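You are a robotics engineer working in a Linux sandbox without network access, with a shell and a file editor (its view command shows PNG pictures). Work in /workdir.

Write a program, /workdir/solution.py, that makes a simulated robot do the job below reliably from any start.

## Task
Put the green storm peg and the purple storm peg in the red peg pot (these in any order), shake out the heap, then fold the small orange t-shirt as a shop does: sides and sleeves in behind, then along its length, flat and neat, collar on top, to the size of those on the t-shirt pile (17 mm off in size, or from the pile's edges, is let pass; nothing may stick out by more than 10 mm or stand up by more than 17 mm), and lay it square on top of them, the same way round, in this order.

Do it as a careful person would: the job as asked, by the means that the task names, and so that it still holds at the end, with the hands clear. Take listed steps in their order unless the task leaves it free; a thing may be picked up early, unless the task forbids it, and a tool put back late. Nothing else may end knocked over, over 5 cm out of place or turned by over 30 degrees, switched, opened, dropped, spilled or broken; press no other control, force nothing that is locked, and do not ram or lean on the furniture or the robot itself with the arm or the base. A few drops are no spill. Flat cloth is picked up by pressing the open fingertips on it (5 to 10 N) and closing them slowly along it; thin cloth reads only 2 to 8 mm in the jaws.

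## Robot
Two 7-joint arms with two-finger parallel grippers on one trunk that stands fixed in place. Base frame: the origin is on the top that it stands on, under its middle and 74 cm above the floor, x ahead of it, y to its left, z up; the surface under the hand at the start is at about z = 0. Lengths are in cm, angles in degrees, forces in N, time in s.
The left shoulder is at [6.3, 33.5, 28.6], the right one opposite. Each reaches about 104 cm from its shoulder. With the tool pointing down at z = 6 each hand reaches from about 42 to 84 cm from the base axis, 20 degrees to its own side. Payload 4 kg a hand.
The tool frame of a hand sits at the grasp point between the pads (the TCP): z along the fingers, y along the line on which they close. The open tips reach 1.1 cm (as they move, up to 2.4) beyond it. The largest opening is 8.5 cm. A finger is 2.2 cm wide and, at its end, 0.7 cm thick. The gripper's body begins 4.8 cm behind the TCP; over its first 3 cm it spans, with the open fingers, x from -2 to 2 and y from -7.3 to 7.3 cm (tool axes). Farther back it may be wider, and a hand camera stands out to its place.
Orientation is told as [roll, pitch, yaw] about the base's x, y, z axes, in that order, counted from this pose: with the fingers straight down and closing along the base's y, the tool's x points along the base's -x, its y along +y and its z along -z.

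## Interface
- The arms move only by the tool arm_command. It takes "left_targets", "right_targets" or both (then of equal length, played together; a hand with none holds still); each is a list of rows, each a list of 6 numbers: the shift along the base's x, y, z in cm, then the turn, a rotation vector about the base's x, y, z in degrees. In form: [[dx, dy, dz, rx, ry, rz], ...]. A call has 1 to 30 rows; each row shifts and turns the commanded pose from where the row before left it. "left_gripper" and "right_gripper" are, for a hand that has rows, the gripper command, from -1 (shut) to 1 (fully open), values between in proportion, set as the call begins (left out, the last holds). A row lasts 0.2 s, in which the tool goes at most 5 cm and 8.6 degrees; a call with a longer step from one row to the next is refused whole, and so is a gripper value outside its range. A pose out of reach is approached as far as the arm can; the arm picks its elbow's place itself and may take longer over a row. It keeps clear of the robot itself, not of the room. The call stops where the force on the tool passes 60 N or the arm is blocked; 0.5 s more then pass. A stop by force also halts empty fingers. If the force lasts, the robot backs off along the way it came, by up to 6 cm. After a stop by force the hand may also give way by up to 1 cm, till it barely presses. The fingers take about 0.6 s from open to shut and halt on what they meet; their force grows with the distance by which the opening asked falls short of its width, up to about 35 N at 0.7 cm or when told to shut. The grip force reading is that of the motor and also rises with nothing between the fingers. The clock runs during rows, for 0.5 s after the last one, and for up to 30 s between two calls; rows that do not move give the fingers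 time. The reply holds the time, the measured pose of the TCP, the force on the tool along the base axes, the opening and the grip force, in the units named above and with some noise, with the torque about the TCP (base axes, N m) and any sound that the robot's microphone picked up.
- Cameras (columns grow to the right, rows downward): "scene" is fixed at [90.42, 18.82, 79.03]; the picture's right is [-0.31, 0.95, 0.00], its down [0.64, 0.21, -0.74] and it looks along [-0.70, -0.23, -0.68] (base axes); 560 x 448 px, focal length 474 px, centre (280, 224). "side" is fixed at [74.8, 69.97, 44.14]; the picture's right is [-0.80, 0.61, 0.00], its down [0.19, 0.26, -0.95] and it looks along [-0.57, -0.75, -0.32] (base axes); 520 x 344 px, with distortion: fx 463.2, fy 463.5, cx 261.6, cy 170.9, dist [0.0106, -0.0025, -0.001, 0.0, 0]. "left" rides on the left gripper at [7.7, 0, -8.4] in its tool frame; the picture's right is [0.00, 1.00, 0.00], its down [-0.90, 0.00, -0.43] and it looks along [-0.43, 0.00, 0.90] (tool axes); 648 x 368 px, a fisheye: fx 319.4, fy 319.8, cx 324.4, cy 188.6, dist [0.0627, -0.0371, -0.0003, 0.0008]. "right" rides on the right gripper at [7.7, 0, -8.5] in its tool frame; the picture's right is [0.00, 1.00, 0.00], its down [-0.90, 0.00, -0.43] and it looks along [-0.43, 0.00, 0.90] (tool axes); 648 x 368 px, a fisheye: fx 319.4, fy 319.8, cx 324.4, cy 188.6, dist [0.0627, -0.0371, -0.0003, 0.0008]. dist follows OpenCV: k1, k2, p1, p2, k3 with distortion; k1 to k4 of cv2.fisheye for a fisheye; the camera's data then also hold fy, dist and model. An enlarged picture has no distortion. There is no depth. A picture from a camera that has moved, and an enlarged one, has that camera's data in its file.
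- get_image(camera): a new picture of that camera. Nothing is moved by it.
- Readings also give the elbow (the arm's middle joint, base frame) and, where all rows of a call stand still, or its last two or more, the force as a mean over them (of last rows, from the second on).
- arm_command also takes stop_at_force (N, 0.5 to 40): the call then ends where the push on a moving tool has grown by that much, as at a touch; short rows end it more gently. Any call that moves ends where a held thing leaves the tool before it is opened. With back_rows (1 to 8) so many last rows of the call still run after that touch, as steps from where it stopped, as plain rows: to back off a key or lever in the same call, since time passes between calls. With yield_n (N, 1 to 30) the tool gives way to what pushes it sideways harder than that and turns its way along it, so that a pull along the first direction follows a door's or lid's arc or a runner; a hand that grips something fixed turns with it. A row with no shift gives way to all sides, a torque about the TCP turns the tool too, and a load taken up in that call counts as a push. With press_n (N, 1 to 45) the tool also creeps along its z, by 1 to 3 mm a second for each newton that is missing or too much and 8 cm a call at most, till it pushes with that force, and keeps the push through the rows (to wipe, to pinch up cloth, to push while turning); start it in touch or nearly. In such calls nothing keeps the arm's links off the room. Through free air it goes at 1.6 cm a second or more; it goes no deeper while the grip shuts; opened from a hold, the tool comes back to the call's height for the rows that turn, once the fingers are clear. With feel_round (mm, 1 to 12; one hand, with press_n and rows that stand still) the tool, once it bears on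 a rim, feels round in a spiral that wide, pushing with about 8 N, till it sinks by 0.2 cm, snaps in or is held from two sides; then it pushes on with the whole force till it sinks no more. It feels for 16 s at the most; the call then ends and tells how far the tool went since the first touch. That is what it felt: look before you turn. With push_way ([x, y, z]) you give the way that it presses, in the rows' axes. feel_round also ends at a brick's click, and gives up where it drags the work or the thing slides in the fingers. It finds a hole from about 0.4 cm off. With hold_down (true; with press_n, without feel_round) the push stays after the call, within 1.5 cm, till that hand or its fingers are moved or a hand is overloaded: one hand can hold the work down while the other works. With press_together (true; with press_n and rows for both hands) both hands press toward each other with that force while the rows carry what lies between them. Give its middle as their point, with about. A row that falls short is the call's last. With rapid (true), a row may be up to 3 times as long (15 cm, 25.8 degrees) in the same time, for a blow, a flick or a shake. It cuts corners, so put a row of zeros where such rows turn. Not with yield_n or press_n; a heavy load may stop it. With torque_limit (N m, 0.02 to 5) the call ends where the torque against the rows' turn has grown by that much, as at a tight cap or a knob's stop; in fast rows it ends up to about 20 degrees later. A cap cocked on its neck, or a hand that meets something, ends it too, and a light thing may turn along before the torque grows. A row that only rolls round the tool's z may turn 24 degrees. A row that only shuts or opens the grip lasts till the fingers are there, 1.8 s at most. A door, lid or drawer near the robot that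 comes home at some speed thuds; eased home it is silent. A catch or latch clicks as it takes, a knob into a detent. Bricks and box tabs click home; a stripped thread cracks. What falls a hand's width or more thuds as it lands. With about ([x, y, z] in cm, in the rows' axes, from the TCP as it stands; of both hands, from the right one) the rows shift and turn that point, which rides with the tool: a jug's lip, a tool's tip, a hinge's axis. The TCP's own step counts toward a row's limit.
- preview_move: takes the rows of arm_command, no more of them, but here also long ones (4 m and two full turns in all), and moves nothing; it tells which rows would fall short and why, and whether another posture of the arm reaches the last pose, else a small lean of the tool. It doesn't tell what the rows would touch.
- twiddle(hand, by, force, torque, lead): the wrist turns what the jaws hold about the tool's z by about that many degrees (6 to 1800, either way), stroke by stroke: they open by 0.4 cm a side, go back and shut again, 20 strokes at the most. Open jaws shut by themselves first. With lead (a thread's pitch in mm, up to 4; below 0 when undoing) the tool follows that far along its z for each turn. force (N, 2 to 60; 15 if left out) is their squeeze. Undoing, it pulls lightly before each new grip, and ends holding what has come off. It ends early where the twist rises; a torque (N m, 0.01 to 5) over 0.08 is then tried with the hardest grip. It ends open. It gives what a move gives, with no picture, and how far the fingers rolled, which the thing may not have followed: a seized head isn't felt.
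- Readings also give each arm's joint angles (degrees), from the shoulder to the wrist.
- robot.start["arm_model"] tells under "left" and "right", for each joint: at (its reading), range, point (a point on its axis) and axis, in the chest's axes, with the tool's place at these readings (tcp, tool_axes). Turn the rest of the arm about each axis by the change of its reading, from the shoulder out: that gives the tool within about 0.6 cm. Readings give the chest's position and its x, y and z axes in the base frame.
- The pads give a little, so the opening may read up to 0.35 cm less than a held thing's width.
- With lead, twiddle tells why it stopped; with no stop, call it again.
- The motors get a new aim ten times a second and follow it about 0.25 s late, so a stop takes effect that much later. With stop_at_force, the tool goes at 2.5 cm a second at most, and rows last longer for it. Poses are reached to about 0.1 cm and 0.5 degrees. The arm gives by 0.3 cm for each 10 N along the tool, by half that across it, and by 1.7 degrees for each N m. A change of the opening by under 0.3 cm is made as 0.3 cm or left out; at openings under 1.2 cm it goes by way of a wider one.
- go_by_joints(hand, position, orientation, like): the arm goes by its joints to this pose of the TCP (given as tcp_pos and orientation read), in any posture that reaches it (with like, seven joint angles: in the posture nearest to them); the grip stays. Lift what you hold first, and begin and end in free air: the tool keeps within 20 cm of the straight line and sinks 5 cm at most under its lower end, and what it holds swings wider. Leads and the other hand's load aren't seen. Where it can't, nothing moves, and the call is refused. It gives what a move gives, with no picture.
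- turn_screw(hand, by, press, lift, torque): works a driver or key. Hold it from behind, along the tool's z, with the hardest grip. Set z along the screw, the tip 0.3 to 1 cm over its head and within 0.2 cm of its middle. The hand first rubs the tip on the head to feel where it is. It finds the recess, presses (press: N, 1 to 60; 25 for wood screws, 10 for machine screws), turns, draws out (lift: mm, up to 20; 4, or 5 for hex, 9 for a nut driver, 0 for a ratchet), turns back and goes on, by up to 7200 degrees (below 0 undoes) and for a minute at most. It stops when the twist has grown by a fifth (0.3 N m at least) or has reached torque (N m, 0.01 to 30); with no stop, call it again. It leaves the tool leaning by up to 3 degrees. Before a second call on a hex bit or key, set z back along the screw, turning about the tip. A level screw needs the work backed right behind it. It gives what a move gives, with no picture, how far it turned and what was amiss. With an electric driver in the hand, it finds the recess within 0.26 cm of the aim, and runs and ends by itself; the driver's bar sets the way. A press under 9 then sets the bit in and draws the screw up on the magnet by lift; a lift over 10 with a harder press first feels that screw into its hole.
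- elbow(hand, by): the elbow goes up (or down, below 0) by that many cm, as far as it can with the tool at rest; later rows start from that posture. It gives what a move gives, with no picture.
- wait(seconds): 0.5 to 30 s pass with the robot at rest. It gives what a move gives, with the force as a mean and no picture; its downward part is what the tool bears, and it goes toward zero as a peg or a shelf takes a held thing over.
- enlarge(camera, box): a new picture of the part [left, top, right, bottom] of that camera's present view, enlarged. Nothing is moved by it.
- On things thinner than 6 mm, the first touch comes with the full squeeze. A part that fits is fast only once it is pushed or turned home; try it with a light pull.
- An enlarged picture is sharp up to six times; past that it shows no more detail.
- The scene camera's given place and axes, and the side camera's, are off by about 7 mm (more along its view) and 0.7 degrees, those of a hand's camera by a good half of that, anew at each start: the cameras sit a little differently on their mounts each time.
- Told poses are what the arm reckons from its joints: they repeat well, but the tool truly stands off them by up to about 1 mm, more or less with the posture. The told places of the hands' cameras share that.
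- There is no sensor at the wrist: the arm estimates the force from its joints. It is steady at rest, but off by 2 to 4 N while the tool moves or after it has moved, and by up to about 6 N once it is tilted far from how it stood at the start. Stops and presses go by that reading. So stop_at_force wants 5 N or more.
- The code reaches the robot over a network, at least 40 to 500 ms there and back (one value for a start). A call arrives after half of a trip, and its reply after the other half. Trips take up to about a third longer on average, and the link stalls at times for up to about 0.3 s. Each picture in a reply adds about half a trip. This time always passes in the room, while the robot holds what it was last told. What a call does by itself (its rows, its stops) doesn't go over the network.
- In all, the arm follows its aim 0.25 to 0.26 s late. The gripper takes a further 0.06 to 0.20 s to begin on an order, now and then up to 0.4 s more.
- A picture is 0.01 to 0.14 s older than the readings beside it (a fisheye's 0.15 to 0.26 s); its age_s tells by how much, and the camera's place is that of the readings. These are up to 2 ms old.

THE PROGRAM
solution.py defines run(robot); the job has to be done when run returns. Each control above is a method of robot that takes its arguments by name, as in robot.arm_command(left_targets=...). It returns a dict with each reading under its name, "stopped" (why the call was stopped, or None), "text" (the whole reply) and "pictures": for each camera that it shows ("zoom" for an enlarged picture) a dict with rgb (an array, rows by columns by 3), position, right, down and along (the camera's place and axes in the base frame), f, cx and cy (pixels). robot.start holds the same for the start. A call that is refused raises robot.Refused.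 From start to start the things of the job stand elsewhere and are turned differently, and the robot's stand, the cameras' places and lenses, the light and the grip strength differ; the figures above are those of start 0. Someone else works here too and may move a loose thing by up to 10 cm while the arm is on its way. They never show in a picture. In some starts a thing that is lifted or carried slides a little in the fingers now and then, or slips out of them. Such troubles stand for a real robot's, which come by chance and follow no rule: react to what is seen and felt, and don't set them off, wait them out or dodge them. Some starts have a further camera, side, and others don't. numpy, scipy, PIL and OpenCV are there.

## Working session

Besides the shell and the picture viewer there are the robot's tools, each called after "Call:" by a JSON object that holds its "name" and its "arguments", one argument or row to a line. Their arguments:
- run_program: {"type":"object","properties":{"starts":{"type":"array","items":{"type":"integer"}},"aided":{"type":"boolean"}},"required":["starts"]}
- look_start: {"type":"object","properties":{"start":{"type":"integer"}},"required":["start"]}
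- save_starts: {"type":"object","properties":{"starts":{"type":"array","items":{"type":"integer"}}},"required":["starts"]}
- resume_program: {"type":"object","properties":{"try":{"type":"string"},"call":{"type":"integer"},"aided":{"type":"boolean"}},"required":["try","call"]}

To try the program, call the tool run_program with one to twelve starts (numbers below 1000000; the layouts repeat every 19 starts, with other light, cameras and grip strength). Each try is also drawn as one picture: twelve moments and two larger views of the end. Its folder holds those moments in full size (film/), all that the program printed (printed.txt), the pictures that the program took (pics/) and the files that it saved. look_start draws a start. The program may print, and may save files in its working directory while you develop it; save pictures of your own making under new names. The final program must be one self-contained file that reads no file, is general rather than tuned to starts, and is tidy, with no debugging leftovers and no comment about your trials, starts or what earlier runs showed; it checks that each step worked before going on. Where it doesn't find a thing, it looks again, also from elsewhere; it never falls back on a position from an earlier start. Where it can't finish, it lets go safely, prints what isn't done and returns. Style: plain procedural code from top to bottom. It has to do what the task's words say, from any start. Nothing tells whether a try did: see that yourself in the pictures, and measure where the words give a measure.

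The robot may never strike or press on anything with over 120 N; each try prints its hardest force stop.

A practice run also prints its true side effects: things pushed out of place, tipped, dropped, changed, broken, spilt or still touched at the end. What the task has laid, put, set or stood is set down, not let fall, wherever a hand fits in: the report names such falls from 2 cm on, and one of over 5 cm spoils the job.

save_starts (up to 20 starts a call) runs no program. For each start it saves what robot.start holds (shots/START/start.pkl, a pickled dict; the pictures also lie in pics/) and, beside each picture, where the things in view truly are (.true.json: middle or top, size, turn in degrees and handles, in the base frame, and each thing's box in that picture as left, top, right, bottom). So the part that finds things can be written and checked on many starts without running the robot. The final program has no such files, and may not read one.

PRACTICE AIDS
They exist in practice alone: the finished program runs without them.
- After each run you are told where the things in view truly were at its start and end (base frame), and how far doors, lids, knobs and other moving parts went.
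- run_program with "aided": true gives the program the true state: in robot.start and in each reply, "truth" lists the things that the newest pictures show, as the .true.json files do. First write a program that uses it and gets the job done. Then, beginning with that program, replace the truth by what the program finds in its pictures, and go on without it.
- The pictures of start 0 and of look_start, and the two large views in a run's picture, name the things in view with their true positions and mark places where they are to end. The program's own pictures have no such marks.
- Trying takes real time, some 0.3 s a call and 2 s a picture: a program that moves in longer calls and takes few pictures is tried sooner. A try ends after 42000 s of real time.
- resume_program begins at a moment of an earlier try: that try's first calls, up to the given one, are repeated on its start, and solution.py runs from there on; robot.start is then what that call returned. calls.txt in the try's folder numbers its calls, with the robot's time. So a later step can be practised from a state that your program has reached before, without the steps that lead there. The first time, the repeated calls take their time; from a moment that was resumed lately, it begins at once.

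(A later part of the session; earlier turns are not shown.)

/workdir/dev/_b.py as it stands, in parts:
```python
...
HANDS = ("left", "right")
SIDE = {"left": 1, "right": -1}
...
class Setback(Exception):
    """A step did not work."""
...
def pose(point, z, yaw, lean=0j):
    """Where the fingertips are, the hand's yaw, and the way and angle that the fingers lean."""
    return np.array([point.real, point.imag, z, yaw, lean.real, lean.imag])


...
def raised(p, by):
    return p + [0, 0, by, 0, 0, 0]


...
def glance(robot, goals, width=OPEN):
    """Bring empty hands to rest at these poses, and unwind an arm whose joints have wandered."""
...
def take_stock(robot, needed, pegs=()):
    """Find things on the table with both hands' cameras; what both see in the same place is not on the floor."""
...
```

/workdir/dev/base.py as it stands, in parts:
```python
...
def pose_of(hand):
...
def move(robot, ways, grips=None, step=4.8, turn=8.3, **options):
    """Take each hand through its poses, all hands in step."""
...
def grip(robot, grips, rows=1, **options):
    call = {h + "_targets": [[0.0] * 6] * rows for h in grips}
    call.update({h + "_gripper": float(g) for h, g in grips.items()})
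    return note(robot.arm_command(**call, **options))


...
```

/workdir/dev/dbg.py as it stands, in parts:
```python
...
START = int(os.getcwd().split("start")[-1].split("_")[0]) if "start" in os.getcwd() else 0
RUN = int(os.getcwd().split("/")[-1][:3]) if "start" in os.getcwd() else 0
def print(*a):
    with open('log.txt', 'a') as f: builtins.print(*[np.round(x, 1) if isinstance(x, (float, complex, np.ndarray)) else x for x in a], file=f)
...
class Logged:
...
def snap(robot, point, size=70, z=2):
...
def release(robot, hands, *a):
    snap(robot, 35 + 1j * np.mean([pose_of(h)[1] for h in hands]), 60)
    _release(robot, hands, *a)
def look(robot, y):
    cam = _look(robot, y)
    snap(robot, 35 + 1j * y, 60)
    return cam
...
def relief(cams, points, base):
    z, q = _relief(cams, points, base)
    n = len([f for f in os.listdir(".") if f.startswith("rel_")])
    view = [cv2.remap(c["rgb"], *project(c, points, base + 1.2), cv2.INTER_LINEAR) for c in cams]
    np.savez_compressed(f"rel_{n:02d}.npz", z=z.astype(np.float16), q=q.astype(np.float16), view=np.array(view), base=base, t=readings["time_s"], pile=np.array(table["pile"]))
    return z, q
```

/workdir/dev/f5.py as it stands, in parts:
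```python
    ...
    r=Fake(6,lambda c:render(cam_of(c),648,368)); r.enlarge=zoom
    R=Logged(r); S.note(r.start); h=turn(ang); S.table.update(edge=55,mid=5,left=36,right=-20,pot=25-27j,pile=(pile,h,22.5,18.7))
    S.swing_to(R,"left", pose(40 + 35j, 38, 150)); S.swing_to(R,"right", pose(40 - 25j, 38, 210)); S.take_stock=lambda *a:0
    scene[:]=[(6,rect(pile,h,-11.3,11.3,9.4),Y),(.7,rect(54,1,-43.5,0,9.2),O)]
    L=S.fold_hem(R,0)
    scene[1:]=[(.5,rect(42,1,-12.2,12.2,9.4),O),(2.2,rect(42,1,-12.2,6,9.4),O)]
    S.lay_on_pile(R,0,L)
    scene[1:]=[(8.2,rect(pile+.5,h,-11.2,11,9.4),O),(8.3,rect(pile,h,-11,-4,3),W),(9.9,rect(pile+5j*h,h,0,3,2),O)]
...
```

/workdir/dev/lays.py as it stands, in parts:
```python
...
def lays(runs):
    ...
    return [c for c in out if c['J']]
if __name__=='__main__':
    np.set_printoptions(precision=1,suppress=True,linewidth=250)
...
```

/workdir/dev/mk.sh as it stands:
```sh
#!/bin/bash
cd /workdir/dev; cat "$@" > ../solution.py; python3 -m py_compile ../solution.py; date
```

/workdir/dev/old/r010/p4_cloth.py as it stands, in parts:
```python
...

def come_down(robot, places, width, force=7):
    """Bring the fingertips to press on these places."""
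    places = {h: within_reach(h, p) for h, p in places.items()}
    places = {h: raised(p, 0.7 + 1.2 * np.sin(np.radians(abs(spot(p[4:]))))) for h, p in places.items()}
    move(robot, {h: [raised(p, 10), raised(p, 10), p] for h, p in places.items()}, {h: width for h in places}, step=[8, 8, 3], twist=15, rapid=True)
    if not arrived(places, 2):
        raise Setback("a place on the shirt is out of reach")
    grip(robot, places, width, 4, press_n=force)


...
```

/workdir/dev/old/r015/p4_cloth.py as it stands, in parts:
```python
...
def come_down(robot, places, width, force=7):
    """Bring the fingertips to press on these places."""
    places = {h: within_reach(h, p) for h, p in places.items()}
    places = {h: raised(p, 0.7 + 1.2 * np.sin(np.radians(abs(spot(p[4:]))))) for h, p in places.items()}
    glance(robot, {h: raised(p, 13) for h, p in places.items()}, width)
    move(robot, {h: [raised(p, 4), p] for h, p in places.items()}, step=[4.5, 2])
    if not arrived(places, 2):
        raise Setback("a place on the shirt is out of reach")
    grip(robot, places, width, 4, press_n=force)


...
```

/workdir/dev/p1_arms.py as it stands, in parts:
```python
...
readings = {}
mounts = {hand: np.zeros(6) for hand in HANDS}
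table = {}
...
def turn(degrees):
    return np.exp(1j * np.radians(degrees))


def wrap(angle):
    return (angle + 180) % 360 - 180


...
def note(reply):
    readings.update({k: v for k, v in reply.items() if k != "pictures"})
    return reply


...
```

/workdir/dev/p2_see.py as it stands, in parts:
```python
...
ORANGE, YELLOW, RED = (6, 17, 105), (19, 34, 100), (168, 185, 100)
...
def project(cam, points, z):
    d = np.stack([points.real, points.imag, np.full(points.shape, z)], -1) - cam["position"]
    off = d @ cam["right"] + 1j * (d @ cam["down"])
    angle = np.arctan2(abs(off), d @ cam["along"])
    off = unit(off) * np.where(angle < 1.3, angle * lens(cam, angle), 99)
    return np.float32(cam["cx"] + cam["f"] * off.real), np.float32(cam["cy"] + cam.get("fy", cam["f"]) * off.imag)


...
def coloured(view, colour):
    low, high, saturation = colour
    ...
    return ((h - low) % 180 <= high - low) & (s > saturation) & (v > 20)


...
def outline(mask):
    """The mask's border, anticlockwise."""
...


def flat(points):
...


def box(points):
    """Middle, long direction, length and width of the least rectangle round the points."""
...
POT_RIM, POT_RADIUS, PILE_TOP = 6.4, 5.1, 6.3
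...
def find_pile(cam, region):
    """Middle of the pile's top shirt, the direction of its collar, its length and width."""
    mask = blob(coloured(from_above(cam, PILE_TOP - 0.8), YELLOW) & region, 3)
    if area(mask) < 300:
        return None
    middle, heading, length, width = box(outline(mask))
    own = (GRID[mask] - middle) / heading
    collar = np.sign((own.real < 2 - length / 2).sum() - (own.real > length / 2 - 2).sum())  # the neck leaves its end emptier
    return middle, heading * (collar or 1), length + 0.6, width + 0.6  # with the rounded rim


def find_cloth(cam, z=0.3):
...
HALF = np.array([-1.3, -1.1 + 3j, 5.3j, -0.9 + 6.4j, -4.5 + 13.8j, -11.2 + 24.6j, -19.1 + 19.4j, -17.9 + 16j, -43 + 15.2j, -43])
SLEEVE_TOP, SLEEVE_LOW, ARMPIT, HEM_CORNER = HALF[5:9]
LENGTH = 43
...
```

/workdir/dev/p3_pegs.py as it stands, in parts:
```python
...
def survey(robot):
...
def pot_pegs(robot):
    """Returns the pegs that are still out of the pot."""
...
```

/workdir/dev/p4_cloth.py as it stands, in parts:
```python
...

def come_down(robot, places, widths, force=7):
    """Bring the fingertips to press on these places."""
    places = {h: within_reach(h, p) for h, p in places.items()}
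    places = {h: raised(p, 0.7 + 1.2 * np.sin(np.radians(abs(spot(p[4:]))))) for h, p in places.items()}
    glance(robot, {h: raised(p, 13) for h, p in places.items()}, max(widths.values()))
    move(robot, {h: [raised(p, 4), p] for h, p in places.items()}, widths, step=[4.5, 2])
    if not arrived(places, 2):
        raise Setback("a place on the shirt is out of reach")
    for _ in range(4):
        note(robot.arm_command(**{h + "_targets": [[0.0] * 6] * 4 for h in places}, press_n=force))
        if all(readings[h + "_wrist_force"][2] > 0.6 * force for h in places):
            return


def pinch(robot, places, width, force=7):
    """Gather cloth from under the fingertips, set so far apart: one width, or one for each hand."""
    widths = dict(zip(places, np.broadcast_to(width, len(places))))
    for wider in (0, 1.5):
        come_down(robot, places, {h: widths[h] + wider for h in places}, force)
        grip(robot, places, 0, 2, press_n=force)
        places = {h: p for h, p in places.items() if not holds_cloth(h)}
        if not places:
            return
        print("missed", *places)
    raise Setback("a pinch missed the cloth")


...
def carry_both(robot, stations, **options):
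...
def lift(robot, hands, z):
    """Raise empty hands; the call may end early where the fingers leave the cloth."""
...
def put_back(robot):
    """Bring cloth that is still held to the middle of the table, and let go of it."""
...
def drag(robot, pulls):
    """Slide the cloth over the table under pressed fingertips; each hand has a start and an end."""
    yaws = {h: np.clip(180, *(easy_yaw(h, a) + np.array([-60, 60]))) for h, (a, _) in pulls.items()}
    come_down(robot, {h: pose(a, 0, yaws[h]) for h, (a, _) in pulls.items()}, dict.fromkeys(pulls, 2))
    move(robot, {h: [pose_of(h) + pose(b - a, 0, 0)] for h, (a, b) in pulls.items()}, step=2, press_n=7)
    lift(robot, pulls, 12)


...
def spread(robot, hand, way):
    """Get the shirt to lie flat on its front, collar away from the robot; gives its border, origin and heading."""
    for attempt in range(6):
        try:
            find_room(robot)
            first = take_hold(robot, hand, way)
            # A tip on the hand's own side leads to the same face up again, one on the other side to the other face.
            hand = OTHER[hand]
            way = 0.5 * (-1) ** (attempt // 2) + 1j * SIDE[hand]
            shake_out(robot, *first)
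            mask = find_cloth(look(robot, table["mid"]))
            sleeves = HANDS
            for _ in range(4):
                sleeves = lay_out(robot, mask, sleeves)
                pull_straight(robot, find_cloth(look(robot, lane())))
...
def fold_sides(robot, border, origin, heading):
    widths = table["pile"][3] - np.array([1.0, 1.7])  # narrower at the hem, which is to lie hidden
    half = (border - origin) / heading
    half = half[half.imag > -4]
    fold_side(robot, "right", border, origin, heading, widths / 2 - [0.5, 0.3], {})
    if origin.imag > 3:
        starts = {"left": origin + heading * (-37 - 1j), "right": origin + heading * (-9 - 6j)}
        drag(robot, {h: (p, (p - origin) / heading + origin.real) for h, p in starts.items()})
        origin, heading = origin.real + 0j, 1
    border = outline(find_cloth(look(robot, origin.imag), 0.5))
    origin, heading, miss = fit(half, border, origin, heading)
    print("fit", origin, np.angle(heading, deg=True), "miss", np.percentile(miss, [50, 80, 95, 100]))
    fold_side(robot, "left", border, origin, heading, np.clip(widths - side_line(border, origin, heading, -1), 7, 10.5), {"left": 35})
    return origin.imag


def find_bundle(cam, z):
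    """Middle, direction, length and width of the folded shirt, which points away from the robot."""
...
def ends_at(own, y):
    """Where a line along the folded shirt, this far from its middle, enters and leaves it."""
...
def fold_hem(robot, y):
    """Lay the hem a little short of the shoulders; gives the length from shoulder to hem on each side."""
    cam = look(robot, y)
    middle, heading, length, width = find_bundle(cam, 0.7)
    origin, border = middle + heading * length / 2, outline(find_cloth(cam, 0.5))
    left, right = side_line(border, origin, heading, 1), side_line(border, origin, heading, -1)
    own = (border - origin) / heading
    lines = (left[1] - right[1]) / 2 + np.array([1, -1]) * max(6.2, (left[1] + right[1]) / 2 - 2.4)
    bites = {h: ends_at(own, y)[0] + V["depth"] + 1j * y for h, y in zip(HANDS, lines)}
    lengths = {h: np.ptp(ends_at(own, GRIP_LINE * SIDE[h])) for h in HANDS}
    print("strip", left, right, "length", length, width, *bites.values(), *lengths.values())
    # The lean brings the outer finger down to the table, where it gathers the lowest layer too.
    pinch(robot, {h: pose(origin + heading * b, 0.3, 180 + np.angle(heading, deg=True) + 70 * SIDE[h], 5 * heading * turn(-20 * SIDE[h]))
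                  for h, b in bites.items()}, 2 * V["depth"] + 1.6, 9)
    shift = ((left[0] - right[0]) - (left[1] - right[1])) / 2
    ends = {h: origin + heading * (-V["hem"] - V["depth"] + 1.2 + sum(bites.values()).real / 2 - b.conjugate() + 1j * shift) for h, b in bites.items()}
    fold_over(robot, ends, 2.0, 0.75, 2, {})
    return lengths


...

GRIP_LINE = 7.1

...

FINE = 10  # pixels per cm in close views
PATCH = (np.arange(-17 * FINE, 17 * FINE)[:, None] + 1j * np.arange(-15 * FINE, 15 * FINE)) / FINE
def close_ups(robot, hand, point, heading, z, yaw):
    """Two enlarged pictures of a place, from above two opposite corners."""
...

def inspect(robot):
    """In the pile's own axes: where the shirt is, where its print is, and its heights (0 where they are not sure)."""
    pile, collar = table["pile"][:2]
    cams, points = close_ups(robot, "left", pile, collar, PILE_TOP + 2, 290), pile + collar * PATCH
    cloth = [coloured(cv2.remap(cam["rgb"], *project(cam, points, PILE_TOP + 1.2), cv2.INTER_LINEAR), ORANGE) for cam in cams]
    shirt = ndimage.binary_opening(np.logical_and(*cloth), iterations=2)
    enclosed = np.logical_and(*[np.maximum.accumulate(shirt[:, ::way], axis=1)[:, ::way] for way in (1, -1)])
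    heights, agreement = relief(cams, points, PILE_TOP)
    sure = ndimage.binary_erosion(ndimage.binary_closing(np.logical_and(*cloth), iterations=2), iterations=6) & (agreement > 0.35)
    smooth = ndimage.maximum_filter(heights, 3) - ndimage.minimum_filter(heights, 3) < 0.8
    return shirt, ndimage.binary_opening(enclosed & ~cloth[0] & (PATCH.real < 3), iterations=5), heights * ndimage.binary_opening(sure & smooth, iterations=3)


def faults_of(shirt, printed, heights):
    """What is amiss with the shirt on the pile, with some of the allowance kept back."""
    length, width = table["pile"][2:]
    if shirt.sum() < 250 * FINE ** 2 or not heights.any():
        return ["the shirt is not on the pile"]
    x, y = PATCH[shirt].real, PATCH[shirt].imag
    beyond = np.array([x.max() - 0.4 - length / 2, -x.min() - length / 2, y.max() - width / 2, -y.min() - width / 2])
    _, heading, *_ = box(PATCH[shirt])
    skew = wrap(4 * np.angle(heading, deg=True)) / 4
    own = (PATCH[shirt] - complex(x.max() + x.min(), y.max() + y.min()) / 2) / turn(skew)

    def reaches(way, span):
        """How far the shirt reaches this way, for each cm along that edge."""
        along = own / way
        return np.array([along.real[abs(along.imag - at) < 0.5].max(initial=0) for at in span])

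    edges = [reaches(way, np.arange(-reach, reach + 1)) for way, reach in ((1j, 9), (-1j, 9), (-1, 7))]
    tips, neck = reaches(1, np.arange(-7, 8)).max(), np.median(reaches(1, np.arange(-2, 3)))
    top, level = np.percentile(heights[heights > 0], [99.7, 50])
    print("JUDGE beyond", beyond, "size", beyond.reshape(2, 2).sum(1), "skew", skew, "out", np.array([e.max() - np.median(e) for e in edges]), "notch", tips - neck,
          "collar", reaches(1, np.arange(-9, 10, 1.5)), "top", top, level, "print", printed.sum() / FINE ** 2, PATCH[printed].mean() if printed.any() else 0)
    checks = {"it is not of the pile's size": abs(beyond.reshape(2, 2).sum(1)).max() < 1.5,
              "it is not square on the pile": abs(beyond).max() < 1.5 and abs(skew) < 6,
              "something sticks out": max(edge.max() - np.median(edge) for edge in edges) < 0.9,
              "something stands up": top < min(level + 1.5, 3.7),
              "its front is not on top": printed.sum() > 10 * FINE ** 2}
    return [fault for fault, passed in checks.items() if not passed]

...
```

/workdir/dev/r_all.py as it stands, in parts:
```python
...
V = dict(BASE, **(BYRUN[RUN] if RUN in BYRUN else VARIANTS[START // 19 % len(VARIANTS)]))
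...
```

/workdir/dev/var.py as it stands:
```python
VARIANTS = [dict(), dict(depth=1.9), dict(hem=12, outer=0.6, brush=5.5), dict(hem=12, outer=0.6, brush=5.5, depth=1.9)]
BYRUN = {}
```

```bash
cd /workdir/dev; cat > j1.py <<'E'
import numpy as np,cv2,sys
exec(open('p1_arms.py').read()+open('p2_see.py').read()+open('p3_pegs.py').read()+open('p4_cloth.py').read())
from lays import lays
np.set_printoptions(precision=1,suppress=True,linewidth=250)
def load(f):
    d=np.load(f); cloth=[coloured(v,ORANGE) for v in d['view']]; heights=d['z'].astype(np.float32); agreement=d['q'].astype(np.float32)
    shirt = ndimage.binary_opening(np.logical_and(*cloth), iterations=2)
    enclosed = np.logical_and(*[np.maximum.accumulate(shirt[:, ::way], axis=1)[:, ::way] for way in (1, -1)])
    sure = ndimage.binary_erosion(ndimage.binary_closing(np.logical_and(*cloth), iterations=2), iterations=6) & (agreement > 0.35)
    smooth = ndimage.maximum_filter(heights, 3) - ndimage.minimum_filter(heights, 3) < 0.8
    table['pile']=(d['pile'][0],d['pile'][1],d['pile'][2].real,d['pile'][3].real)
    return shirt, ndimage.binary_opening(enclosed & ~cloth[0] & (PATCH.real < 3), iterations=5), heights * ndimage.binary_opening(sure & smooth, iterations=3)
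if __name__=='__main__':
  for c in lays(sys.argv[1:]):
    n=c['J'][-1][0]; shirt,printed,heights=load(f"{c['d']}/rel_{n:02d}.npz")
    lost=(c['hung'][:2,2]-c['up'][0][0][2]).min()<-3
    x,y=PATCH[shirt].real,PATCH[shirt].imag
    _, heading, L, W = box(PATCH[shirt]); skew = wrap(4 * np.angle(heading, deg=True)) / 4
    mid=complex(x.max() + x.min(), y.max() + y.min()) / 2
    def reaches(mask,way,span):
        along=(PATCH[mask]-mid)/turn(skew)/way
        return np.array([along.real[abs(along.imag - at) < 0.5].max(initial=0) for at in span])
    level=np.median(heights[heights>0])
    top=heights>level-0.6
    e=reaches(shirt,-1,np.arange(-7,8)); s=[reaches(shirt,w,np.arange(-9,8)) for w in (1j,-1j)]
    band=[reaches(shirt,w,np.arange(-8,7))-reaches(top,w,np.arange(-8,7)) for w in (1j,-1j)]
    print(c['d'][14:].replace('start',''),n,'LOST' if lost else '    ','fold ptp %.1f'%np.ptp(e),'side ptp',np.ptp(s,axis=1),'band',np.array([ndimage.minimum_filter1d(b,4).max() for b in band]),np.median(band,axis=1),'fill %.3f'%(ndimage.binary_fill_holes(shirt|printed).sum()/100/L/W))
E
python3 j1.py 019 021
```

```text
019_570 3      fold ptp 0.6 side ptp [0.3 1.2] band [0.6 0.6] [0.6 0.6] fill 0.905
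019_573 3      fold ptp 1.1 side ptp [0.7 0.4] band [0.6 0.6] [0.6 0.6] fill 0.892
019_578 2      fold ptp 0.3 side ptp [0.7 0.6] band [1.6 1.2] [0.7 1.1] fill 0.912
019_582 2      fold ptp 5.8 side ptp [0.2 0.5] band [1.4 0.6] [0.6 0.6] fill 0.936
019_582 6      fold ptp 1.0 side ptp [1.7 0.3] band [0.9 1. ] [0.7 0.6] fill 0.836
019_594 2      fold ptp 5.8 side ptp [0.3 1.2] band [1.4 0.6] [0.6 0.6] fill 0.919
019_594 4 LOST fold ptp 1.8 side ptp [2.5 1.9] band [8.3 2.2] [1.7 0.7] fill 0.854
019_596 2      fold ptp 0.5 side ptp [0.7 1.8] band [1.2 0.6] [0.6 0.6] fill 0.886
019_596 5      fold ptp 1.4 side ptp [0.3 1.2] band [0.9 0.6] [0.6 0.6] fill 0.908
019_598 3      fold ptp 0.7 side ptp [2.2 1. ] band [1.3 0.6] [1.  0.6] fill 0.889
019_603 3      fold ptp 0.3 side ptp [2.  0.3] band [0.7 0.6] [0.6 0.6] fill 0.908
019_610 2      fold ptp 0.6 side ptp [1.2 0.5] band [1.2 0.7] [1.2 0.6] fill 0.891
019_618 3      fold ptp 0.4 side ptp [1.4 0.4] band [0.6 0.6] [0.6 0.6] fill 0.897
019_624 4 LOST fold ptp 2.7 side ptp [1.1 1.5] band [6.2 0.7] [3.  0.7] fill 0.857
019_624 8      fold ptp 5.6 side ptp [1.1 1.2] band [0.9 0.7] [0.6 0.6] fill 0.914
021_688 4 LOST fold ptp 2.5 side ptp [0.6 0.6] band [0.6 1.9] [0.6 0.9] fill 0.883
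021_688 7      fold ptp 0.2 side ptp [1.5 1. ] band [0.6 0.6] [0.6 0.6] fill 0.898
021_691 1      fold ptp 0.4 side ptp [1.6 0.2] band [0.9 1.6] [0.6 1.2] fill 0.906
021_691 6 LOST fold ptp 1.7 side ptp [1.7 1.4] band [0.6 0.7] [0.6 0.6] fill 0.881
021_702 2      fold ptp 0.2 side ptp [0.4 0.8] band [0.7 0.7] [0.6 0.7] fill 0.902
021_702 5      fold ptp 0.3 side ptp [1.2 0.6] band [0.9 0.6] [0.6 0.6] fill 0.884
021_704 2      fold ptp 0.6 side ptp [0.8 0.5] band [0.9 1.1] [0.6 0.8] fill 0.930
021_708 3      fold ptp 0.2 side ptp [1.6 0.6] band [0.6 0.6] [0.6 0.6] fill 0.902
021_719 2      fold ptp 0.8 side ptp [0.8 0.5] band [0.6 0.6] [0.6 0.6] fill 0.908
021_719 7 LOST fold ptp 5.0 side ptp [5.1 5.3] band [0.7 2.6] [0.6 0.6] fill 0.715
021_731 2      fold ptp 0.4 side ptp [3.  0.5] band [1.6 1.4] [0.7 1.1] fill 0.899
021_731 5      fold ptp 0.4 side ptp [1.9 1. ] band [1.2 1.2] [0.6 0.6] fill 0.874
021_733 2      fold ptp 0.4 side ptp [1.2 0.7] band [0.9 0.7] [0.6 0.6] fill 0.903
021_733 7 LOST fold ptp 2.6 side ptp [1.1 2.6] band [0.9 8.6] [0.6 0.9] fill 0.888
021_734 4      fold ptp 0.6 side ptp [0.5 0.5] band [1.2 0.6] [0.6 0.6] fill 0.919
021_734 7      fold ptp 0.3 side ptp [0.9 0.2] band [0.7 0.6] [0.6 0.6] fill 0.914
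021_741 2      fold ptp 0.6 side ptp [1.2 0.4] band [1.2 0.6] [0.6 0.6] fill 0.897
021_741 6      fold ptp 0.2 side ptp [1.1 0.7] band [1.1 0.6] [0.6 0.6] fill 0.922
021_751 4 LOST fold ptp 1.4 side ptp [0.5 1.7] band [1.2 1.2] [1.1 0.7] fill 0.865
021_751 9 LOST fold ptp 2.4 side ptp [0.8 2.5] band [0.6 5.8] [0.6 0.9] fill 0.886
021_754 3      fold ptp 0.6 side ptp [1.9 1.4] band [1.2 0.7] [0.6 0.6] fill 0.876
021_754 8 LOST fold ptp 2.6 side ptp [0.9 3.3] band [0.6 2.5] [0.6 2.3] fill 0.805
```

```bash
cd /workdir/dev; mkdir -p old/r021; cp p?_*.py r_all.py var.py dbg.py old/r021/; python3 - <<'E'
import re
s=open('p4_cloth.py').read()
def rep(a,b):
    global s
    assert s.count(a)==1,(a,s.count(a))
    s=s.replace(a,b)
def between(a,b,new):
    global s
    i,j=s.index(a),(s.index(b) if b else len(s))
    s=s[:i]+new+s[j:]
# one width for all hands again
rep('def come_down(robot, places, widths, force=7):','def come_down(robot, places, width, force=7):')
rep('max(widths.values()))','width)')
rep('for h, p in places.items()}, widths, step=[4.5, 2])','for h, p in places.items()}, step=[4.5, 2])')
between('    """Gather cloth from under','        grip(robot, places, 0, 2','''    """Gather cloth from under the fingertips, set so far apart."""
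    for wider in (0, 1.5):
        come_down(robot, places, width + wider, force)
''')
rep('dict.fromkeys(pulls, 2))','2)')
rep('np.array([1.0, 1.7])','np.array(V["taper"])')
rep('''    """Lay the hem a little short of the shoulders; gives the length from shoulder to hem on each side."""''','''    """Lay the hem short of the shoulders, so that the shirt becomes as long as the pile."""''')
rep('''    lengths = {h: np.ptp(ends_at(own, GRIP_LINE * SIDE[h])) for h in HANDS}\n''','')
rep(', *lengths.values())',')')
rep('''    ends = {h: origin + heading * (-V["hem"] - V["depth"] + 1.2 + sum(bites.values()).real / 2 - b.conjugate() + 1j * shift) for h, b in bites.items()}''',
'''    short = 2 * table["pile"][2] + sum(bites.values()).real / 2 + V["hem"]  # with what the roll of the fold and the bite take up
    print("short", short)
    ends = {h: origin + heading * (sum(bites.values()).real / 2 - b.conjugate() - short + 1j * shift) for h, b in bites.items()}''')
rep('    return lengths\n','')
between('GRIP_LINE = 7.1','FINE = 10','''GRIP_LINE, BITE = 7.1, 7.7


def lay_on_pile(robot, y):
    """Take the bundle up by its shoulders and hem together, and lay it over on to its other face."""
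    take_stock(robot, ("pile",))
    pile, collar, size, breadth = table["pile"]
    cam = look(robot, y)
    middle, heading, length, width = find_bundle(cam, 1.0)
    print("folded", middle, np.angle(heading, deg=True), length, width, "pile", table["pile"][0], np.angle(table["pile"][1], deg=True), *table["pile"][2:])
    if abs(length - size - 1.3) > 2.2 or abs(width - breadth) > 2:
        raise Setback("the folded shirt is not of the pile's size")
    own = (outline(find_cloth(cam, 0.4)) - middle) / heading
    # The inner finger gathers the hem, and the outer one the shoulder that lies under it.
    outer = np.mean([ends_at(own, GRIP_LINE * SIDE[h])[1] for h in HANDS]) - 0.8
    point, hang = middle + heading * (outer - BITE / 2), length / 2 + outer - BITE + 0.4
    relief(close_ups(robot, "right", middle, heading, 2, 180), middle + heading * PATCH, 0)  #D
    print("ends", outer + 0.8)

    def held(point, z, way, lean=0):
        return {h: pose(point + 1j * way * GRIP_LINE * SIDE[h], z, 270 + np.angle(way, deg=True), (lean + 15j * (h == "right")) * way) for h in HANDS}

    def over_pile(along, z, lean=0):
        return held(pile + collar * (along - size / 2), PILE_TOP + z, -collar, lean)

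    glance(robot, {"right": pose(36 - 12j, 30, 250), "left": pose(36 + 16j, 30, 230)})
    pinch(robot, held(point, 0.6, heading, -4), BITE, 10)
    carry_both(robot, [held(point - back * heading, z, heading) for back, z in ((3, 9), (11, hang + 1), (11, PILE_TOP + hang + 7))], step=3)
    snap(robot, point - 12 * heading, 40, 20)
    lean = np.clip(1.8 * (over_pile(hang + V["brush"], 0)["right"][0] - 21), -20, 0)  # keeps the right wrist off the left arm
    print("hang", hang, "end", pile + collar * (hang - size / 2), "lean", lean)
    carry_both(robot, [over_pile(-V["early"], hang + 7), over_pile(-V["early"], hang + 2)], step=3)
    carry_both(robot, [over_pile(-V["early"], hang), over_pile(0.28 * hang, 0.83 * hang), over_pile(hang - 3, 5, lean / 2), over_pile(hang, 1.6, lean)], step=2)
    release(robot, HANDS, 3, V["brush"] * collar, 2 * collar)
    move(robot, {h: [raised(pose_of(h), 10) + pose(-8 * collar, 0, 0)] for h in HANDS})
    glance(robot, {"right": pose(44, 35, 230)})


''')
between('def inspect(robot):',None,'''def inspect(robot):
    """In the pile's own axes: where the shirt is, where its print is, and its heights (0 where they are not sure)."""
    pile, collar = table["pile"][:2]
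    cams, points = close_ups(robot, "left", pile, collar, PILE_TOP + 2, 290), pile + collar * PATCH
    views = [coloured(cv2.remap(cam["rgb"], *project(cam, points, PILE_TOP + 1.2), cv2.INTER_LINEAR), ORANGE) for cam in cams]
    cloth = ndimage.binary_opening(np.logical_and(*views), iterations=2)
    between = np.logical_and(*[np.maximum.accumulate(cloth[:, ::way], axis=1)[:, ::way] for way in (1, -1)]) & (PATCH.real < 3)
    heights, agreement = relief(cams, points, PILE_TOP)
    sure = ndimage.binary_erosion(ndimage.binary_closing(cloth, iterations=2), iterations=6) & (agreement > 0.35)
    smooth = ndimage.maximum_filter(heights, 3) - ndimage.minimum_filter(heights, 3) < 0.8
    heights *= ndimage.binary_opening(sure & smooth, iterations=3)
    if cloth.sum() < 250 * FINE ** 2 or heights.max() <= 0:
        raise Setback("the shirt does not lie on the pile")
    return cloth | between, ndimage.binary_opening(between & ~views[0], iterations=5), heights


def flaws_of(shirt, printed, heights):
    """For each thing that may be amiss with the shirt on the pile, the share of its allowance that is used up."""
    length, width = table["pile"][2:]
    x, y = PATCH[shirt].real, PATCH[shirt].imag
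    beyond = np.array([[x.max() - 0.4, -x.min()], [y.max(), -y.min()]]) - [[length / 2], [width / 2]]  # the collar's points count half
    skew = wrap(4 * np.angle(box(PATCH[shirt])[1], deg=True)) / 4
    own = (PATCH - complex(x.max() + x.min(), y.max() + y.min()) / 2) / turn(skew)
    top, level = np.percentile(heights[heights > 0], [99.7, 50])

    def edge(part, way, span):
        """How far a part of the shirt reaches this way, for each cm along that edge."""
        along = own[part] / way
        return np.array([along.real[abs(along.imag - at) < 0.5].max(initial=0) for at in range(-span, span + 1)])

    bulges = [side.max() - np.median(side) for side in (edge(shirt, 1j, 9), edge(shirt, -1j, 9))]
    ledges = [ndimage.minimum_filter1d(edge(shirt, way, 7) - edge(heights > level - 0.6, way, 7), 4).max() - 0.5 for way in (1j, -1j)]
    print("JUDGE beyond", beyond.ravel(), "size", beyond.sum(1), "skew", skew, "bulges", np.array(bulges), "ledges", np.array(ledges) + .5, "fold", np.ptp(edge(shirt, -1, 7)),
          "collar", edge(shirt, 1, 8)[::2], "top", top, level, "print", printed.sum() / FINE ** 2, PATCH[printed].mean() if printed.any() else 0)
    return {"the shirt is not of the pile's size": abs(beyond.sum(1)).max() / 1.7,
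            "the shirt is not square on the pile": max(abs(beyond).max() / 1.7, abs(skew) / 7),
            "a part of the shirt sticks out": max(bulges + ledges) / 1.0,
            "a part of the shirt stands up": (top - min(level, 2.2)) / 1.7,
            "the shirt's fold is crooked": np.ptp(edge(shirt, -1, 7)) / 1.4,
            "the shirt's front is not on top": 10 * FINE ** 2 / (printed.sum() + 1)}


def press_flat(robot):
    """Press down the high places of the shirt on the pile; gives the flaws that are left."""
    pile, collar, length, width = table["pile"]
    shirt, printed, heights = inspect(robot)
    flaws_of(shirt, printed, heights)  #D
    for presses in (6, 4, 3):
        level = np.median(heights[heights > 0])
        for _ in range(presses):
            peak = PATCH.flat[heights.argmax()]
            if heights.max() < min(level + 0.4, 2.7):
                break
            heights[abs(PATCH - peak) < 5] = 0
            place = np.clip(peak.real, 3.5 - length / 2, length / 2 - 3.5) + 1j * np.clip(peak.imag, 2 - width / 2, width / 2 - 2)
            p = pose(pile + collar * place, PILE_TOP + 1.2, 270 + np.angle(-collar, deg=True))
            move(robot, {"left": [raised(p, 7), raised(p, 7), p]}, {"left": 3.5}, step=[4.4, 4.4, 2])
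            grip(robot, ["left"], 3.5, 4, press_n=15)
            lift(robot, ["left"], PILE_TOP + 8)
        shirt, printed, heights = inspect(robot)
        flaws = flaws_of(shirt, printed, heights)
        if flaws["a part of the shirt stands up"] < 0.55:
            break
    return flaws
''')
open('p4_cloth.py','w').write(s)
s=open('p2_see.py').read()
rep('length + 0.6, width + 0.6','length + 0.9, width + 0.8')
rep('SLEEVE_TOP, SLEEVE_LOW, ARMPIT, HEM_CORNER = HALF[5:9]','SLEEVE_TOP, SLEEVE_LOW, HEM_CORNER = HALF[[5, 6, 8]]')
open('p2_see.py','w').write(s)
E
python3 - <<'E'
import sys,re; sys.path.insert(0,'/workdir/dev')
from lays import *
X=[];Y=[]
for d in sorted(glob.glob('/workdir/runs/021_start*')):
    L=open(d+'/log.txt').read().split('\n'); V=eval(L[0])
    for l in L:
        if l.startswith('strip'): b=[complex(x) for x in re.findall(r'\((.*?)\)',l)]; bm=(b[0].real+b[1].real)/2
        if l.startswith('folded'):
            ln=float(l.split()[3]); short=V['hem']+V['depth']-1.2; X.append((short,-bm,V['depth'],1)); Y.append(ln); print(d[-3:],round(short,1),round(bm,1),V['depth'],ln,round(ln-(short-bm)/2,1))
X=np.array(X);Y=np.array(Y); c=np.linalg.lstsq(X,Y,rcond=None)[0]; print(c,(Y-X@c).std())
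E
```

```text
688 13.1 -42.2 1.3 24.9 -2.8
688 13.1 -42.4 1.3 24.4 -3.4
691 13.1 -42.3 1.3 24.3 -3.4
691 13.1 -42.4 1.3 24.4 -3.3
702 13.1 -42.3 1.3 24.6 -3.1
702 13.1 -41.8 1.3 24.3 -3.1
704 13.7 -41.2 1.9 24.6 -2.9
708 13.7 -41.4 1.9 23.4 -4.2
719 13.7 -41.4 1.9 23.9 -3.7
719 13.7 -41.8 1.9 24.7 -3.1
731 12.1 -42.5 1.3 25.1 -2.2
731 12.1 -42.1 1.3 23.8 -3.3
733 12.1 -41.5 1.3 22.9 -3.9
733 12.1 -42.2 1.3 24.4 -2.8
734 12.1 -42.3 1.3 23.7 -3.5
734 12.1 -42.5 1.3 24.1 -3.2
741 12.7 -42.0 1.9 23.5 -3.8
741 12.7 -41.4 1.9 23.6 -3.4
751 12.7 -41.0 1.9 23.3 -3.6
751 12.7 -41.5 1.9 24.0 -3.1
754 12.7 -42.0 1.9 23.4 -4.0
754 12.7 -42.0 1.9 23.4 -3.9
[ 0.59374428  0.64237003 -0.58082101 -9.59781227] 0.4041023866202789
```

```bash
cd /workdir/dev; python3 - <<'E'
s=open('p4_cloth.py').read()
def rep(a,b):
    global s
    assert s.count(a)==1,(a,s.count(a))
    s=s.replace(a,b)
rep('''short = 2 * table["pile"][2] + sum(bites.values()).real / 2 + V["hem"]  # with what the roll of the fold and the bite take up''',
'''hem = sum(bites.values()).real / 2
    short = min(2 * table["pile"][2] + hem + 9.1, BITE + 3.8 + V["depth"])  # the roll of the fold and the pleat take up some length''')
rep('(sum(bites.values()).real / 2 - b.conjugate() - short','(hem - b.conjugate() - short')
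rep('''    for attempt in range(6):
        try:
            find_room''','''    for attempt in range(6):
        if readings["time_s"] > V["patience"]:
            break
        try:
            find_room''')
open('p4_cloth.py','w').write(s)
E
cat > r_all.py <<'E'


BASE = dict(early=0.3, brush=6, depth=1.3, taper=[0.4, 2.8], patience=680)
V = dict(BASE, **(BYRUN[RUN] if RUN in BYRUN else VARIANTS[START // 19 % len(VARIANTS)]))


def shelve_shirt(robot):
    """Gives what is amiss at the end."""
    hand, way = "right", 0
    for attempt in range(2):
        try:
            lying = spread(robot, hand, way)
            print("STATE", repr(table), repr({h: m.round(3).tolist() for h, m in mounts.items()}))
            y = fold_sides(robot, *lying)
            fold_hem(robot, y)
            lay_on_pile(robot, y)
            flaws = press_flat(robot)
        except (Setback, robot.Refused) as trouble:
            flaws = {str(trouble): np.inf}
            put_back(robot)
        print("RESULT", {k[-12:]: round(float(v), 2) for k, v in flaws.items()})
        if readings["time_s"] > 560:
            break
        hand, way = "left", 0.5 + 1j
    return flaws


def run(robot):
    robot = Logged(robot)
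    note(robot.start)
    print(V)
    survey(robot)
    print("left out", pot_pegs(robot))
    shelve_shirt(robot)
E
cat > var.py <<'E'
VARIANTS = [dict(), dict(depth=0.9, early=1.3), dict(brush=7.2, early=1.3), dict(brush=7.2, depth=0.9)]
BYRUN = {}
E
sed -i 's/L=S.fold_hem(R,0)/S.fold_hem(R,0)/; s/S.lay_on_pile(R,0,L)/S.lay_on_pile(R,0)/; s/22.5,18.7/22.8,18.9/' f5.py
./mk.sh p1_arms.py p2_see.py p3_pegs.py p4_cloth.py dbg.py var.py r_all.py; python3 names.py ../solution.py; python3 f5.py; grep -v "press_flat" log.txt | cut -c1-250 | head -60; grep JUDGE log.txt | head -3; grep "^{" log.txt
```

```text
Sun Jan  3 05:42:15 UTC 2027
unused {'traceback', 'peek', 'run'}
unused local shelve_shirt {'attempt'}
1 swing_to t 6 real 0   L[40,35,38,150,-0,-0.0] w8.5 F[0,0,0] q[-5,4,-2,85,0,91,33]
2 swing_to t 12 real 0   R[40,-25,38,210,-0,0.0] w8.5 F[0,0,0] q[6,5,-8,84,1,91,16]
3 look/look/glance/move t 13.9 real 0   L[46,38,42,180,0,0.0] w8.5 F[0,0,0] q[-5,13,3,67,-1,100,8] R[29,-0,48,180,14,0.0] w8.5 F[0,0,0] q[42,11,-31,62,20,104,-67]
4 fold_hem/look/look/picture right
side 1 [9.1 9.1 9.3 9.3 9.3 9.3 9.1]
side -1 [9.1 9.1 9.3 9.3 9.3 9.3 9.1]
strip [9.2 9.3] [9.2 9.3] length 43.6 18.6 (-42.5+6.9j) (-42.5-6.9j)
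5 pinch/come_down/glance/move t 17.0 real 0   L[11.6,6.9,14.1,250,4.5,-0.7] w4.2 F[0,0,0] q[36,12,-54,130,21,44,-174] R[11.6,-6.9,14.1,110,4.5,0.7] w4.2 F[0,0,0] q[51,9,-35,130,14,42,-166]
6 fold_hem/pinch/come_down/move t 18.9 real 0   L[11.6,6.9,1.1,250,4.5,-0.7] w4.2 F[0,0,0] q[85,29,2,141,22,9,-175] R[11.6,-6.9,1.1,110,4.5,0.7] w4.2 F[0,0,0] q[85,29,2,141,22,9,-175]
7 fold_hem/pinch/come_down t 20.4 real 0   L[11.6,6.9,1.1,250,4.5,-0.7] w4.2 F[0,0,0] q[85,29,2,141,22,9,-175] R[11.6,-6.9,1.1,110,4.5,0.7] w4.2 F[0,0,0] q[85,29,2,141,22,9,-175]
8 fold_hem/pinch/come_down t 21.9 real 0   L[11.6,6.9,1.1,250,4.5,-0.7] w4.2 F[0,0,0] q[85,29,2,141,22,9,-175] R[11.6,-6.9,1.1,110,4.5,0.7] w4.2 F[0,0,0] q[85,29,2,141,22,9,-175]
9 fold_hem/pinch/come_down t 23.4 real 0   L[11.6,6.9,1.1,250,4.5,-0.7] w4.2 F[0,0,0] q[85,29,2,141,22,9,-175] R[11.6,-6.9,1.1,110,4.5,0.7] w4.2 F[0,0,0] q[85,29,2,141,22,9,-175]
10 fold_hem/pinch/come_down t 24.9 real 0   L[11.6,6.9,1.1,250,4.5,-0.7] w4.2 F[0,0,0] q[85,29,2,141,22,9,-175] R[11.6,-6.9,1.1,110,4.5,0.7] w4.2 F[0,0,0] q[85,29,2,141,22,9,-175]
11 fold_hem/pinch/grip t 26.0 real 0   L[11.6,6.9,1.1,250,4.5,-0.7] w0.3 F[0,0,0] q[85,29,2,141,22,9,-175] R[11.6,-6.9,1.1,110,4.5,0.7] w0.3 F[0,0,0] q[85,29,2,141,22,9,-175]
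short 12.2
12 fold_hem/fold_over/carry/move t 30.3 real 0   L[41.9,6.9,3.1,250,0,-0.0] w0.3 F[0,0,0] q[31,38,-7,106,8,36,-113] R[41.9,-6.9,3.1,110,0,0.0] w0.3 F[0,0,0] q[31,38,-7,106,8,36,-113]
13 fold_over/release/release/move t 33.0 real 0   L[45.9,6.9,15.1,250,0,-0.0] w3.0 F[0,0,0] q[27,31,-9,92,6,58,-108] R[45.9,-6.9,15.1,110,0,0.0] w3.0 F[0,0,0] q[27,31,-9,92,5,58,-108]
14 look/look/glance/move t 35.3 real 0   L[46,38,42,180,0,-0.0] w8.5 F[0,0,0] q[-18,14,-15,66,4,100,4] R[29,-0,48,180,14,0.0] w8.5 F[0,0,0] q[44,11,-29,62,19,104,-67]
15 lay_on_pile/look/look/picture right
folded (41.9-0j) 0.0 24.4 19.4 pile (28.4+48.6j) -177.0 22.8 18.9
16 lay_on_pile/close_ups/glance/move t 37.6 real 0   R[41.4,4,35,180,7.2,-6.8] w8.5 F[0,0,0] q[40,31,-25,57,22,97,-60]
17 lay_on_pile/close_ups right
18 lay_on_pile/close_ups/glance/move t 39.1 real 1   R[33.4,-4,35,180,20.8,6.8] w8.5 F[0,0,0] q[29,-1,-28,100,14,65,-61]
19 lay_on_pile/close_ups right
ends 12.4
20 lay_on_pile/glance/move t 41.2 real 2   L[36,16,30,230,0,-0.0] w8.5 F[0,0,0] q[8,6,-24,97,3,77,-82] R[36,-12,30,250,-0,0.0] w8.5 F[0,0,0] q[17,9,-21,94,3,77,32]
21 pinch/come_down/glance/move t 42.9 real 2   L[49.6,7.1,14.4,270,-4,-0.0] w7.7 F[0,0,0] q[20,38,-16,81,8,66,-126] R[49.6,-7.1,14.6,270,-4,15.0] w7.7 F[0,0,0] q[6,35,-23,90,-3,54,67]
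22 lay_on_pile/pinch/come_down/move t 44.8 real 2   L[49.6,7.1,1.4,270,-4,0.0] w7.7 F[0,0,0] q[21,48,-13,88,11,48,-128] R[49.6,-7.1,1.6,270,-4,15.0] w7.7 F[0,0,0] q[7,47,-21,97,0,36,69]
23 lay_on_pile/pinch/come_down t 46.3 real 2   L[49.6,7.1,1.4,270,-4,0.0] w7.7 F[0,0,0] q[21,48,-13,88,11,48,-128] R[49.6,-7.1,1.6,270,-4,15.0] w7.7 F[0,0,0] q[7,47,-21,97,0,36,69]
24 lay_on_pile/pinch/come_down t 47.8 real 2   L[49.6,7.1,1.4,270,-4,0.0] w7.7 F[0,0,0] q[21,48,-13,88,11,48,-128] R[49.6,-7.1,1.6,270,-4,15.0] w7.7 F[0,0,0] q[7,47,-21,97,0,36,69]
25 lay_on_pile/pinch/come_down t 49.3 real 2   L[49.6,7.1,1.4,270,-4,0.0] w7.7 F[0,0,0] q[21,48,-13,88,11,48,-128] R[49.6,-7.1,1.6,270,-4,15.0] w7.7 F[0,0,0] q[7,47,-21,97,0,36,69]
26 lay_on_pile/pinch/come_down t 50.8 real 2   L[49.6,7.1,1.4,270,-4,0.0] w7.7 F[0,0,0] q[21,48,-13,88,11,48,-128] R[49.6,-7.1,1.6,270,-4,15.0] w7.7 F[0,0,0] q[7,47,-21,97,0,36,69]
27 lay_on_pile/pinch/grip t 51.9 real 2   L[49.6,7.1,1.4,270,-4,0.0] w0.3 F[0,0,0] q[21,48,-13,88,11,48,-128] R[49.6,-7.1,1.6,270,-4,15.0] w0.3 F[0,0,0] q[7,47,-21,97,0,36,69]
28 lay_on_pile/carry_both/carry/move t 55.0 real 2   L[38.6,7.1,29.8,270,0,-0.0] w0.3 F[0,0,0] q[25,16,-17,86,5,79,-133] R[38.6,-7.1,29.8,270,0,15.0] w0.3 F[0,0,0] q[5,11,-27,96,-9,67,61]
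hang 16.5 end (23.4+48.3j) lean -5.9
29 lay_on_pile/carry_both/carry/move t 59.5 real 2   L[39.7,56.3,24.8,273,0,0.0] w0.3 F[0,0,0] q[-26,16,12,95,-4,70,-55] R[40.5,42.1,24.8,273,6.3,30.4] w0.3 F[0,0,0] q[56,57,-23,33,13,62,26]
30 lay_on_pile/carry_both/carry/move t 63.2 real 2   L[23,55.4,7.9,273,-5.9,-0.3] w0.3 F[0,0,0] q[-36,20,16,130,-2,35,-41] R[23.7,41.2,7.9,273,-6.7,14.7] w0.3 F[0,0,0] q[66,68,-23,34,11,67,17]
31 lay_on_pile/release/release/move t 66.5 real 2   L[15,55,19.9,273,-5.9,-0.3] w3.0 F[0,0,0] q[-42,-1,19,126,6,59,-36] R[15.7,40.8,19.9,273,-6.7,14.7] w3.0 F[0,0,0] q[73,59,-23,31,11,78,9]
32 lay_on_pile/move t 67.8 real 2   L[23,55.4,29.9,273,-5.9,-0.3] w3.0 F[0,0,0] q[-35,0,13,105,4,80,-46] R[23.7,41.2,29.9,273,-4.1,25.4] w3.0 F[0,0,0] q[65,51,-25,32,10,74,15]
33 lay_on_pile/glance/move t 70.1 real 2   R[44,-0,35,230,0,0.0] w8.5 F[0,0,0] q[33,28,-15,59,7,94,4]
34 inspect/close_ups/glance/move t 71.8 real 2   L[26.2,40.2,41.3,290,1.6,20.3] w8.5 F[0,0,0] q[-25,-18,-23,99,13,94,-106]
36 inspect/close_ups/glance/move t 73.3 real 2   L[33.7,48.6,41.3,290,-11.2,6.0] w8.5 F[0,0,0] q[-29,7,-11,77,11,105,-90]
JUDGE beyond [-1.3  0.4  0.1 -0. ] size [-0.9  0. ] skew 0.0 bulges [0. 0.] ledges [0.6 0.6] fold 0.0 collar [11.2 11.2 11.2 11.2 11.2 11.2 11.2 11.2 11.2] top 3.7 1.9 print 42.8 (-7.7-0.1j)
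41 inspect/close_ups/glance/move t 81.1 real 4   L[26.2,40.2,41.3,290,1.7,20.3] w8.5 F[0,0,0] q[-29,-18,-25,99,12,94,-104]
43 inspect/close_ups/glance/move t 82.6 real 4   L[33.7,48.6,41.3,290,-11.2,6.0] w8.5 F[0,0,0] q[-33,8,-16,77,11,105,-91]
JUDGE beyond [-1.3  0.4  0.1 -0. ] size [-0.9  0. ] skew 0.0 bulges [0. 0.] ledges [0.6 0.6] fold 0.0 collar [11.2 11.2 11.2 11.2 11.2 11.2 11.2 11.2 11.2] top 3.7 1.9 print 42.8 (-7.7-0.1j)
48 inspect/close_ups/glance/move t 90.4 real 6   L[26.2,40.2,41.3,290,1.7,20.3] w8.5 F[0,0,0] q[-36,-19,-29,99,11,93,-100]
50 inspect/close_ups/glance/move t 91.9 real 6   L[33.7,48.6,41.3,290,-11.2,6.0] w8.5 F[0,0,0] q[-39,8,-23,76,12,105,-92]
JUDGE beyond [-1.3  0.4  0.1 -0. ] size [-0.9  0. ] skew 0.0 bulges [0. 0.] ledges [0.6 0.6] fold 0.0 collar [11.2 11.2 11.2 11.2 11.2 11.2 11.2 11.2 11.2] top 3.7 1.9 print 42.8 (-7.7-0.1j)
55 inspect/close_ups/glance/move t 99.7 real 7   L[26.2,40.2,41.3,290,1.7,20.3] w8.5 F[0,0,0] q[-47,-21,-34,99,7,92,-94]
57 inspect/close_ups/glance/move t 101.2 real 8   L[33.7,48.6,41.3,290,-11.2,6.0] w8.5 F[0,0,0] q[-49,9,-37,76,14,106,-95]
JUDGE beyond [-1.3  0.4  0.1 -0. ] size [-0.9  0. ] skew 0.0 bulges [0. 0.] ledges [0.6 0.6] fold 0.0 collar [11.2 11.2 11.2 11.2 11.2 11.2 11.2 11.2 11.2] top 3.7 1.9 print 42.8 (-7.7-0.1j)
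{"the shirt is not of the pile's size": np.float64(0.5294117647058826), 'the shirt is not square on the pile': np.float64(0.7647058823529416), 'a part of the shirt sticks out': np.float64(0.09999999999999787), 'a part of the shirt stands up': np.floa
59 look/look/glance/move t 103.9 real 10   L[46,43,42,180,0,0.0] w8.5 F[0,0,0] q[-49,23,-60,64,20,104,-3] R[29,5,48,180,14,0.0] w8.5 F[0,0,0] q[63,16,-9,53,16,106,-66]
60 take_hold/look/look/picture right
61 take_hold/glance/move t 106.8 real 10   R[46,-37,36,180,0,0.0] w8.5 F[0,0,0] q[10,12,21,79,-4,89,11]
62 pinch/come_down/glance/move t 108.9 real 10   L[20.2,55.2,22,237.4,0,0.0] w3.0 F[0,0,0] q[-102,0,-44,120,0,61,1]
63 pinch/come_down/glance/swing_to t 114.9 real 10   L[20.2,55.2,22,237.4,0,-0.0] w3.0 F[0,0,0] q[-26,-3,31,122,2,61,-1]
64 take_hold/pinch/come_down/move t 116.8 real 10   L[20.2,55.2,9,237.4,-0,0.0] w3.0 F[0,0,0] q[-33,15,30,136,-14,32,17]
65 take_hold/pinch/come_down t 118.3 real 10   L[20.2,55.2,9,237.4,-0,0.0] w3.0 F[0,0,0] q[-33,15,30,136,-14,32,17]
JUDGE beyond [-1.3  0.4  0.1 -0. ] size [-0.9  0. ] skew 0.0 bulges [0. 0.] ledges [0.6 0.6] fold 0.0 collar [11.2 11.2 11.2 11.2 11.2 11.2 11.2 11.2 11.2] top 3.7 1.9 print 42.8 (-7.7-0.1j)
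JUDGE beyond [-1.3  0.4  0.1 -0. ] size [-0.9  0. ] skew 0.0 bulges [0. 0.] ledges [0.6 0.6] fold 0.0 collar [11.2 11.2 11.2 11.2 11.2 11.2 11.2 11.2 11.2] top 3.7 1.9 print 42.8 (-7.7-0.1j)
JUDGE beyond [-1.3  0.4  0.1 -0. ] size [-0.9  0. ] skew 0.0 bulges [0. 0.] ledges [0.6 0.6] fold 0.0 collar [11.2 11.2 11.2 11.2 11.2 11.2 11.2 11.2 11.2] top 3.7 1.9 print 42.8 (-7.7-0.1j)
{"the shirt is not of the pile's size": np.float64(0.5294117647058826), 'the shirt is not square on the pile': np.float64(0.7647058823529416), 'a part of the shirt sticks out': np.float64(0.09999999999999787), 'a part of the shirt stands up': np.float64(1.0588235714856316), "the shirt's fold is crooked": np.float64(0.0), "the shirt's front is not on top": np.float64(0.23348120476301656)}
{"the shirt is not of the pile's size": np.float64(0.5294117647058816), 'the shirt is not square on the pile': np.float64(0.7058823529411761), 'a part of the shirt sticks out': np.float64(0.10000000000000142), 'a part of the shirt stands up': np.float64(0.9999999579261332), "the shirt's fold is crooked": np.float64(0.0), "the shirt's front is not on top": np.float64(0.2328830926874709)}
{"the shirt is not of the pile's size": np.float64(0.5294117647058816), 'the shirt is not square on the pile': np.float64(0.7058823529411761), 'a part of the shirt sticks out': np.float64(0.10000000000000142), 'a part of the shirt stands up': np.float64(0.9999999579261332), "the shirt's fold is crooked": np.float64(0.0), "the shirt's front is not on top": np.float64(0.23337222870478413)}
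```

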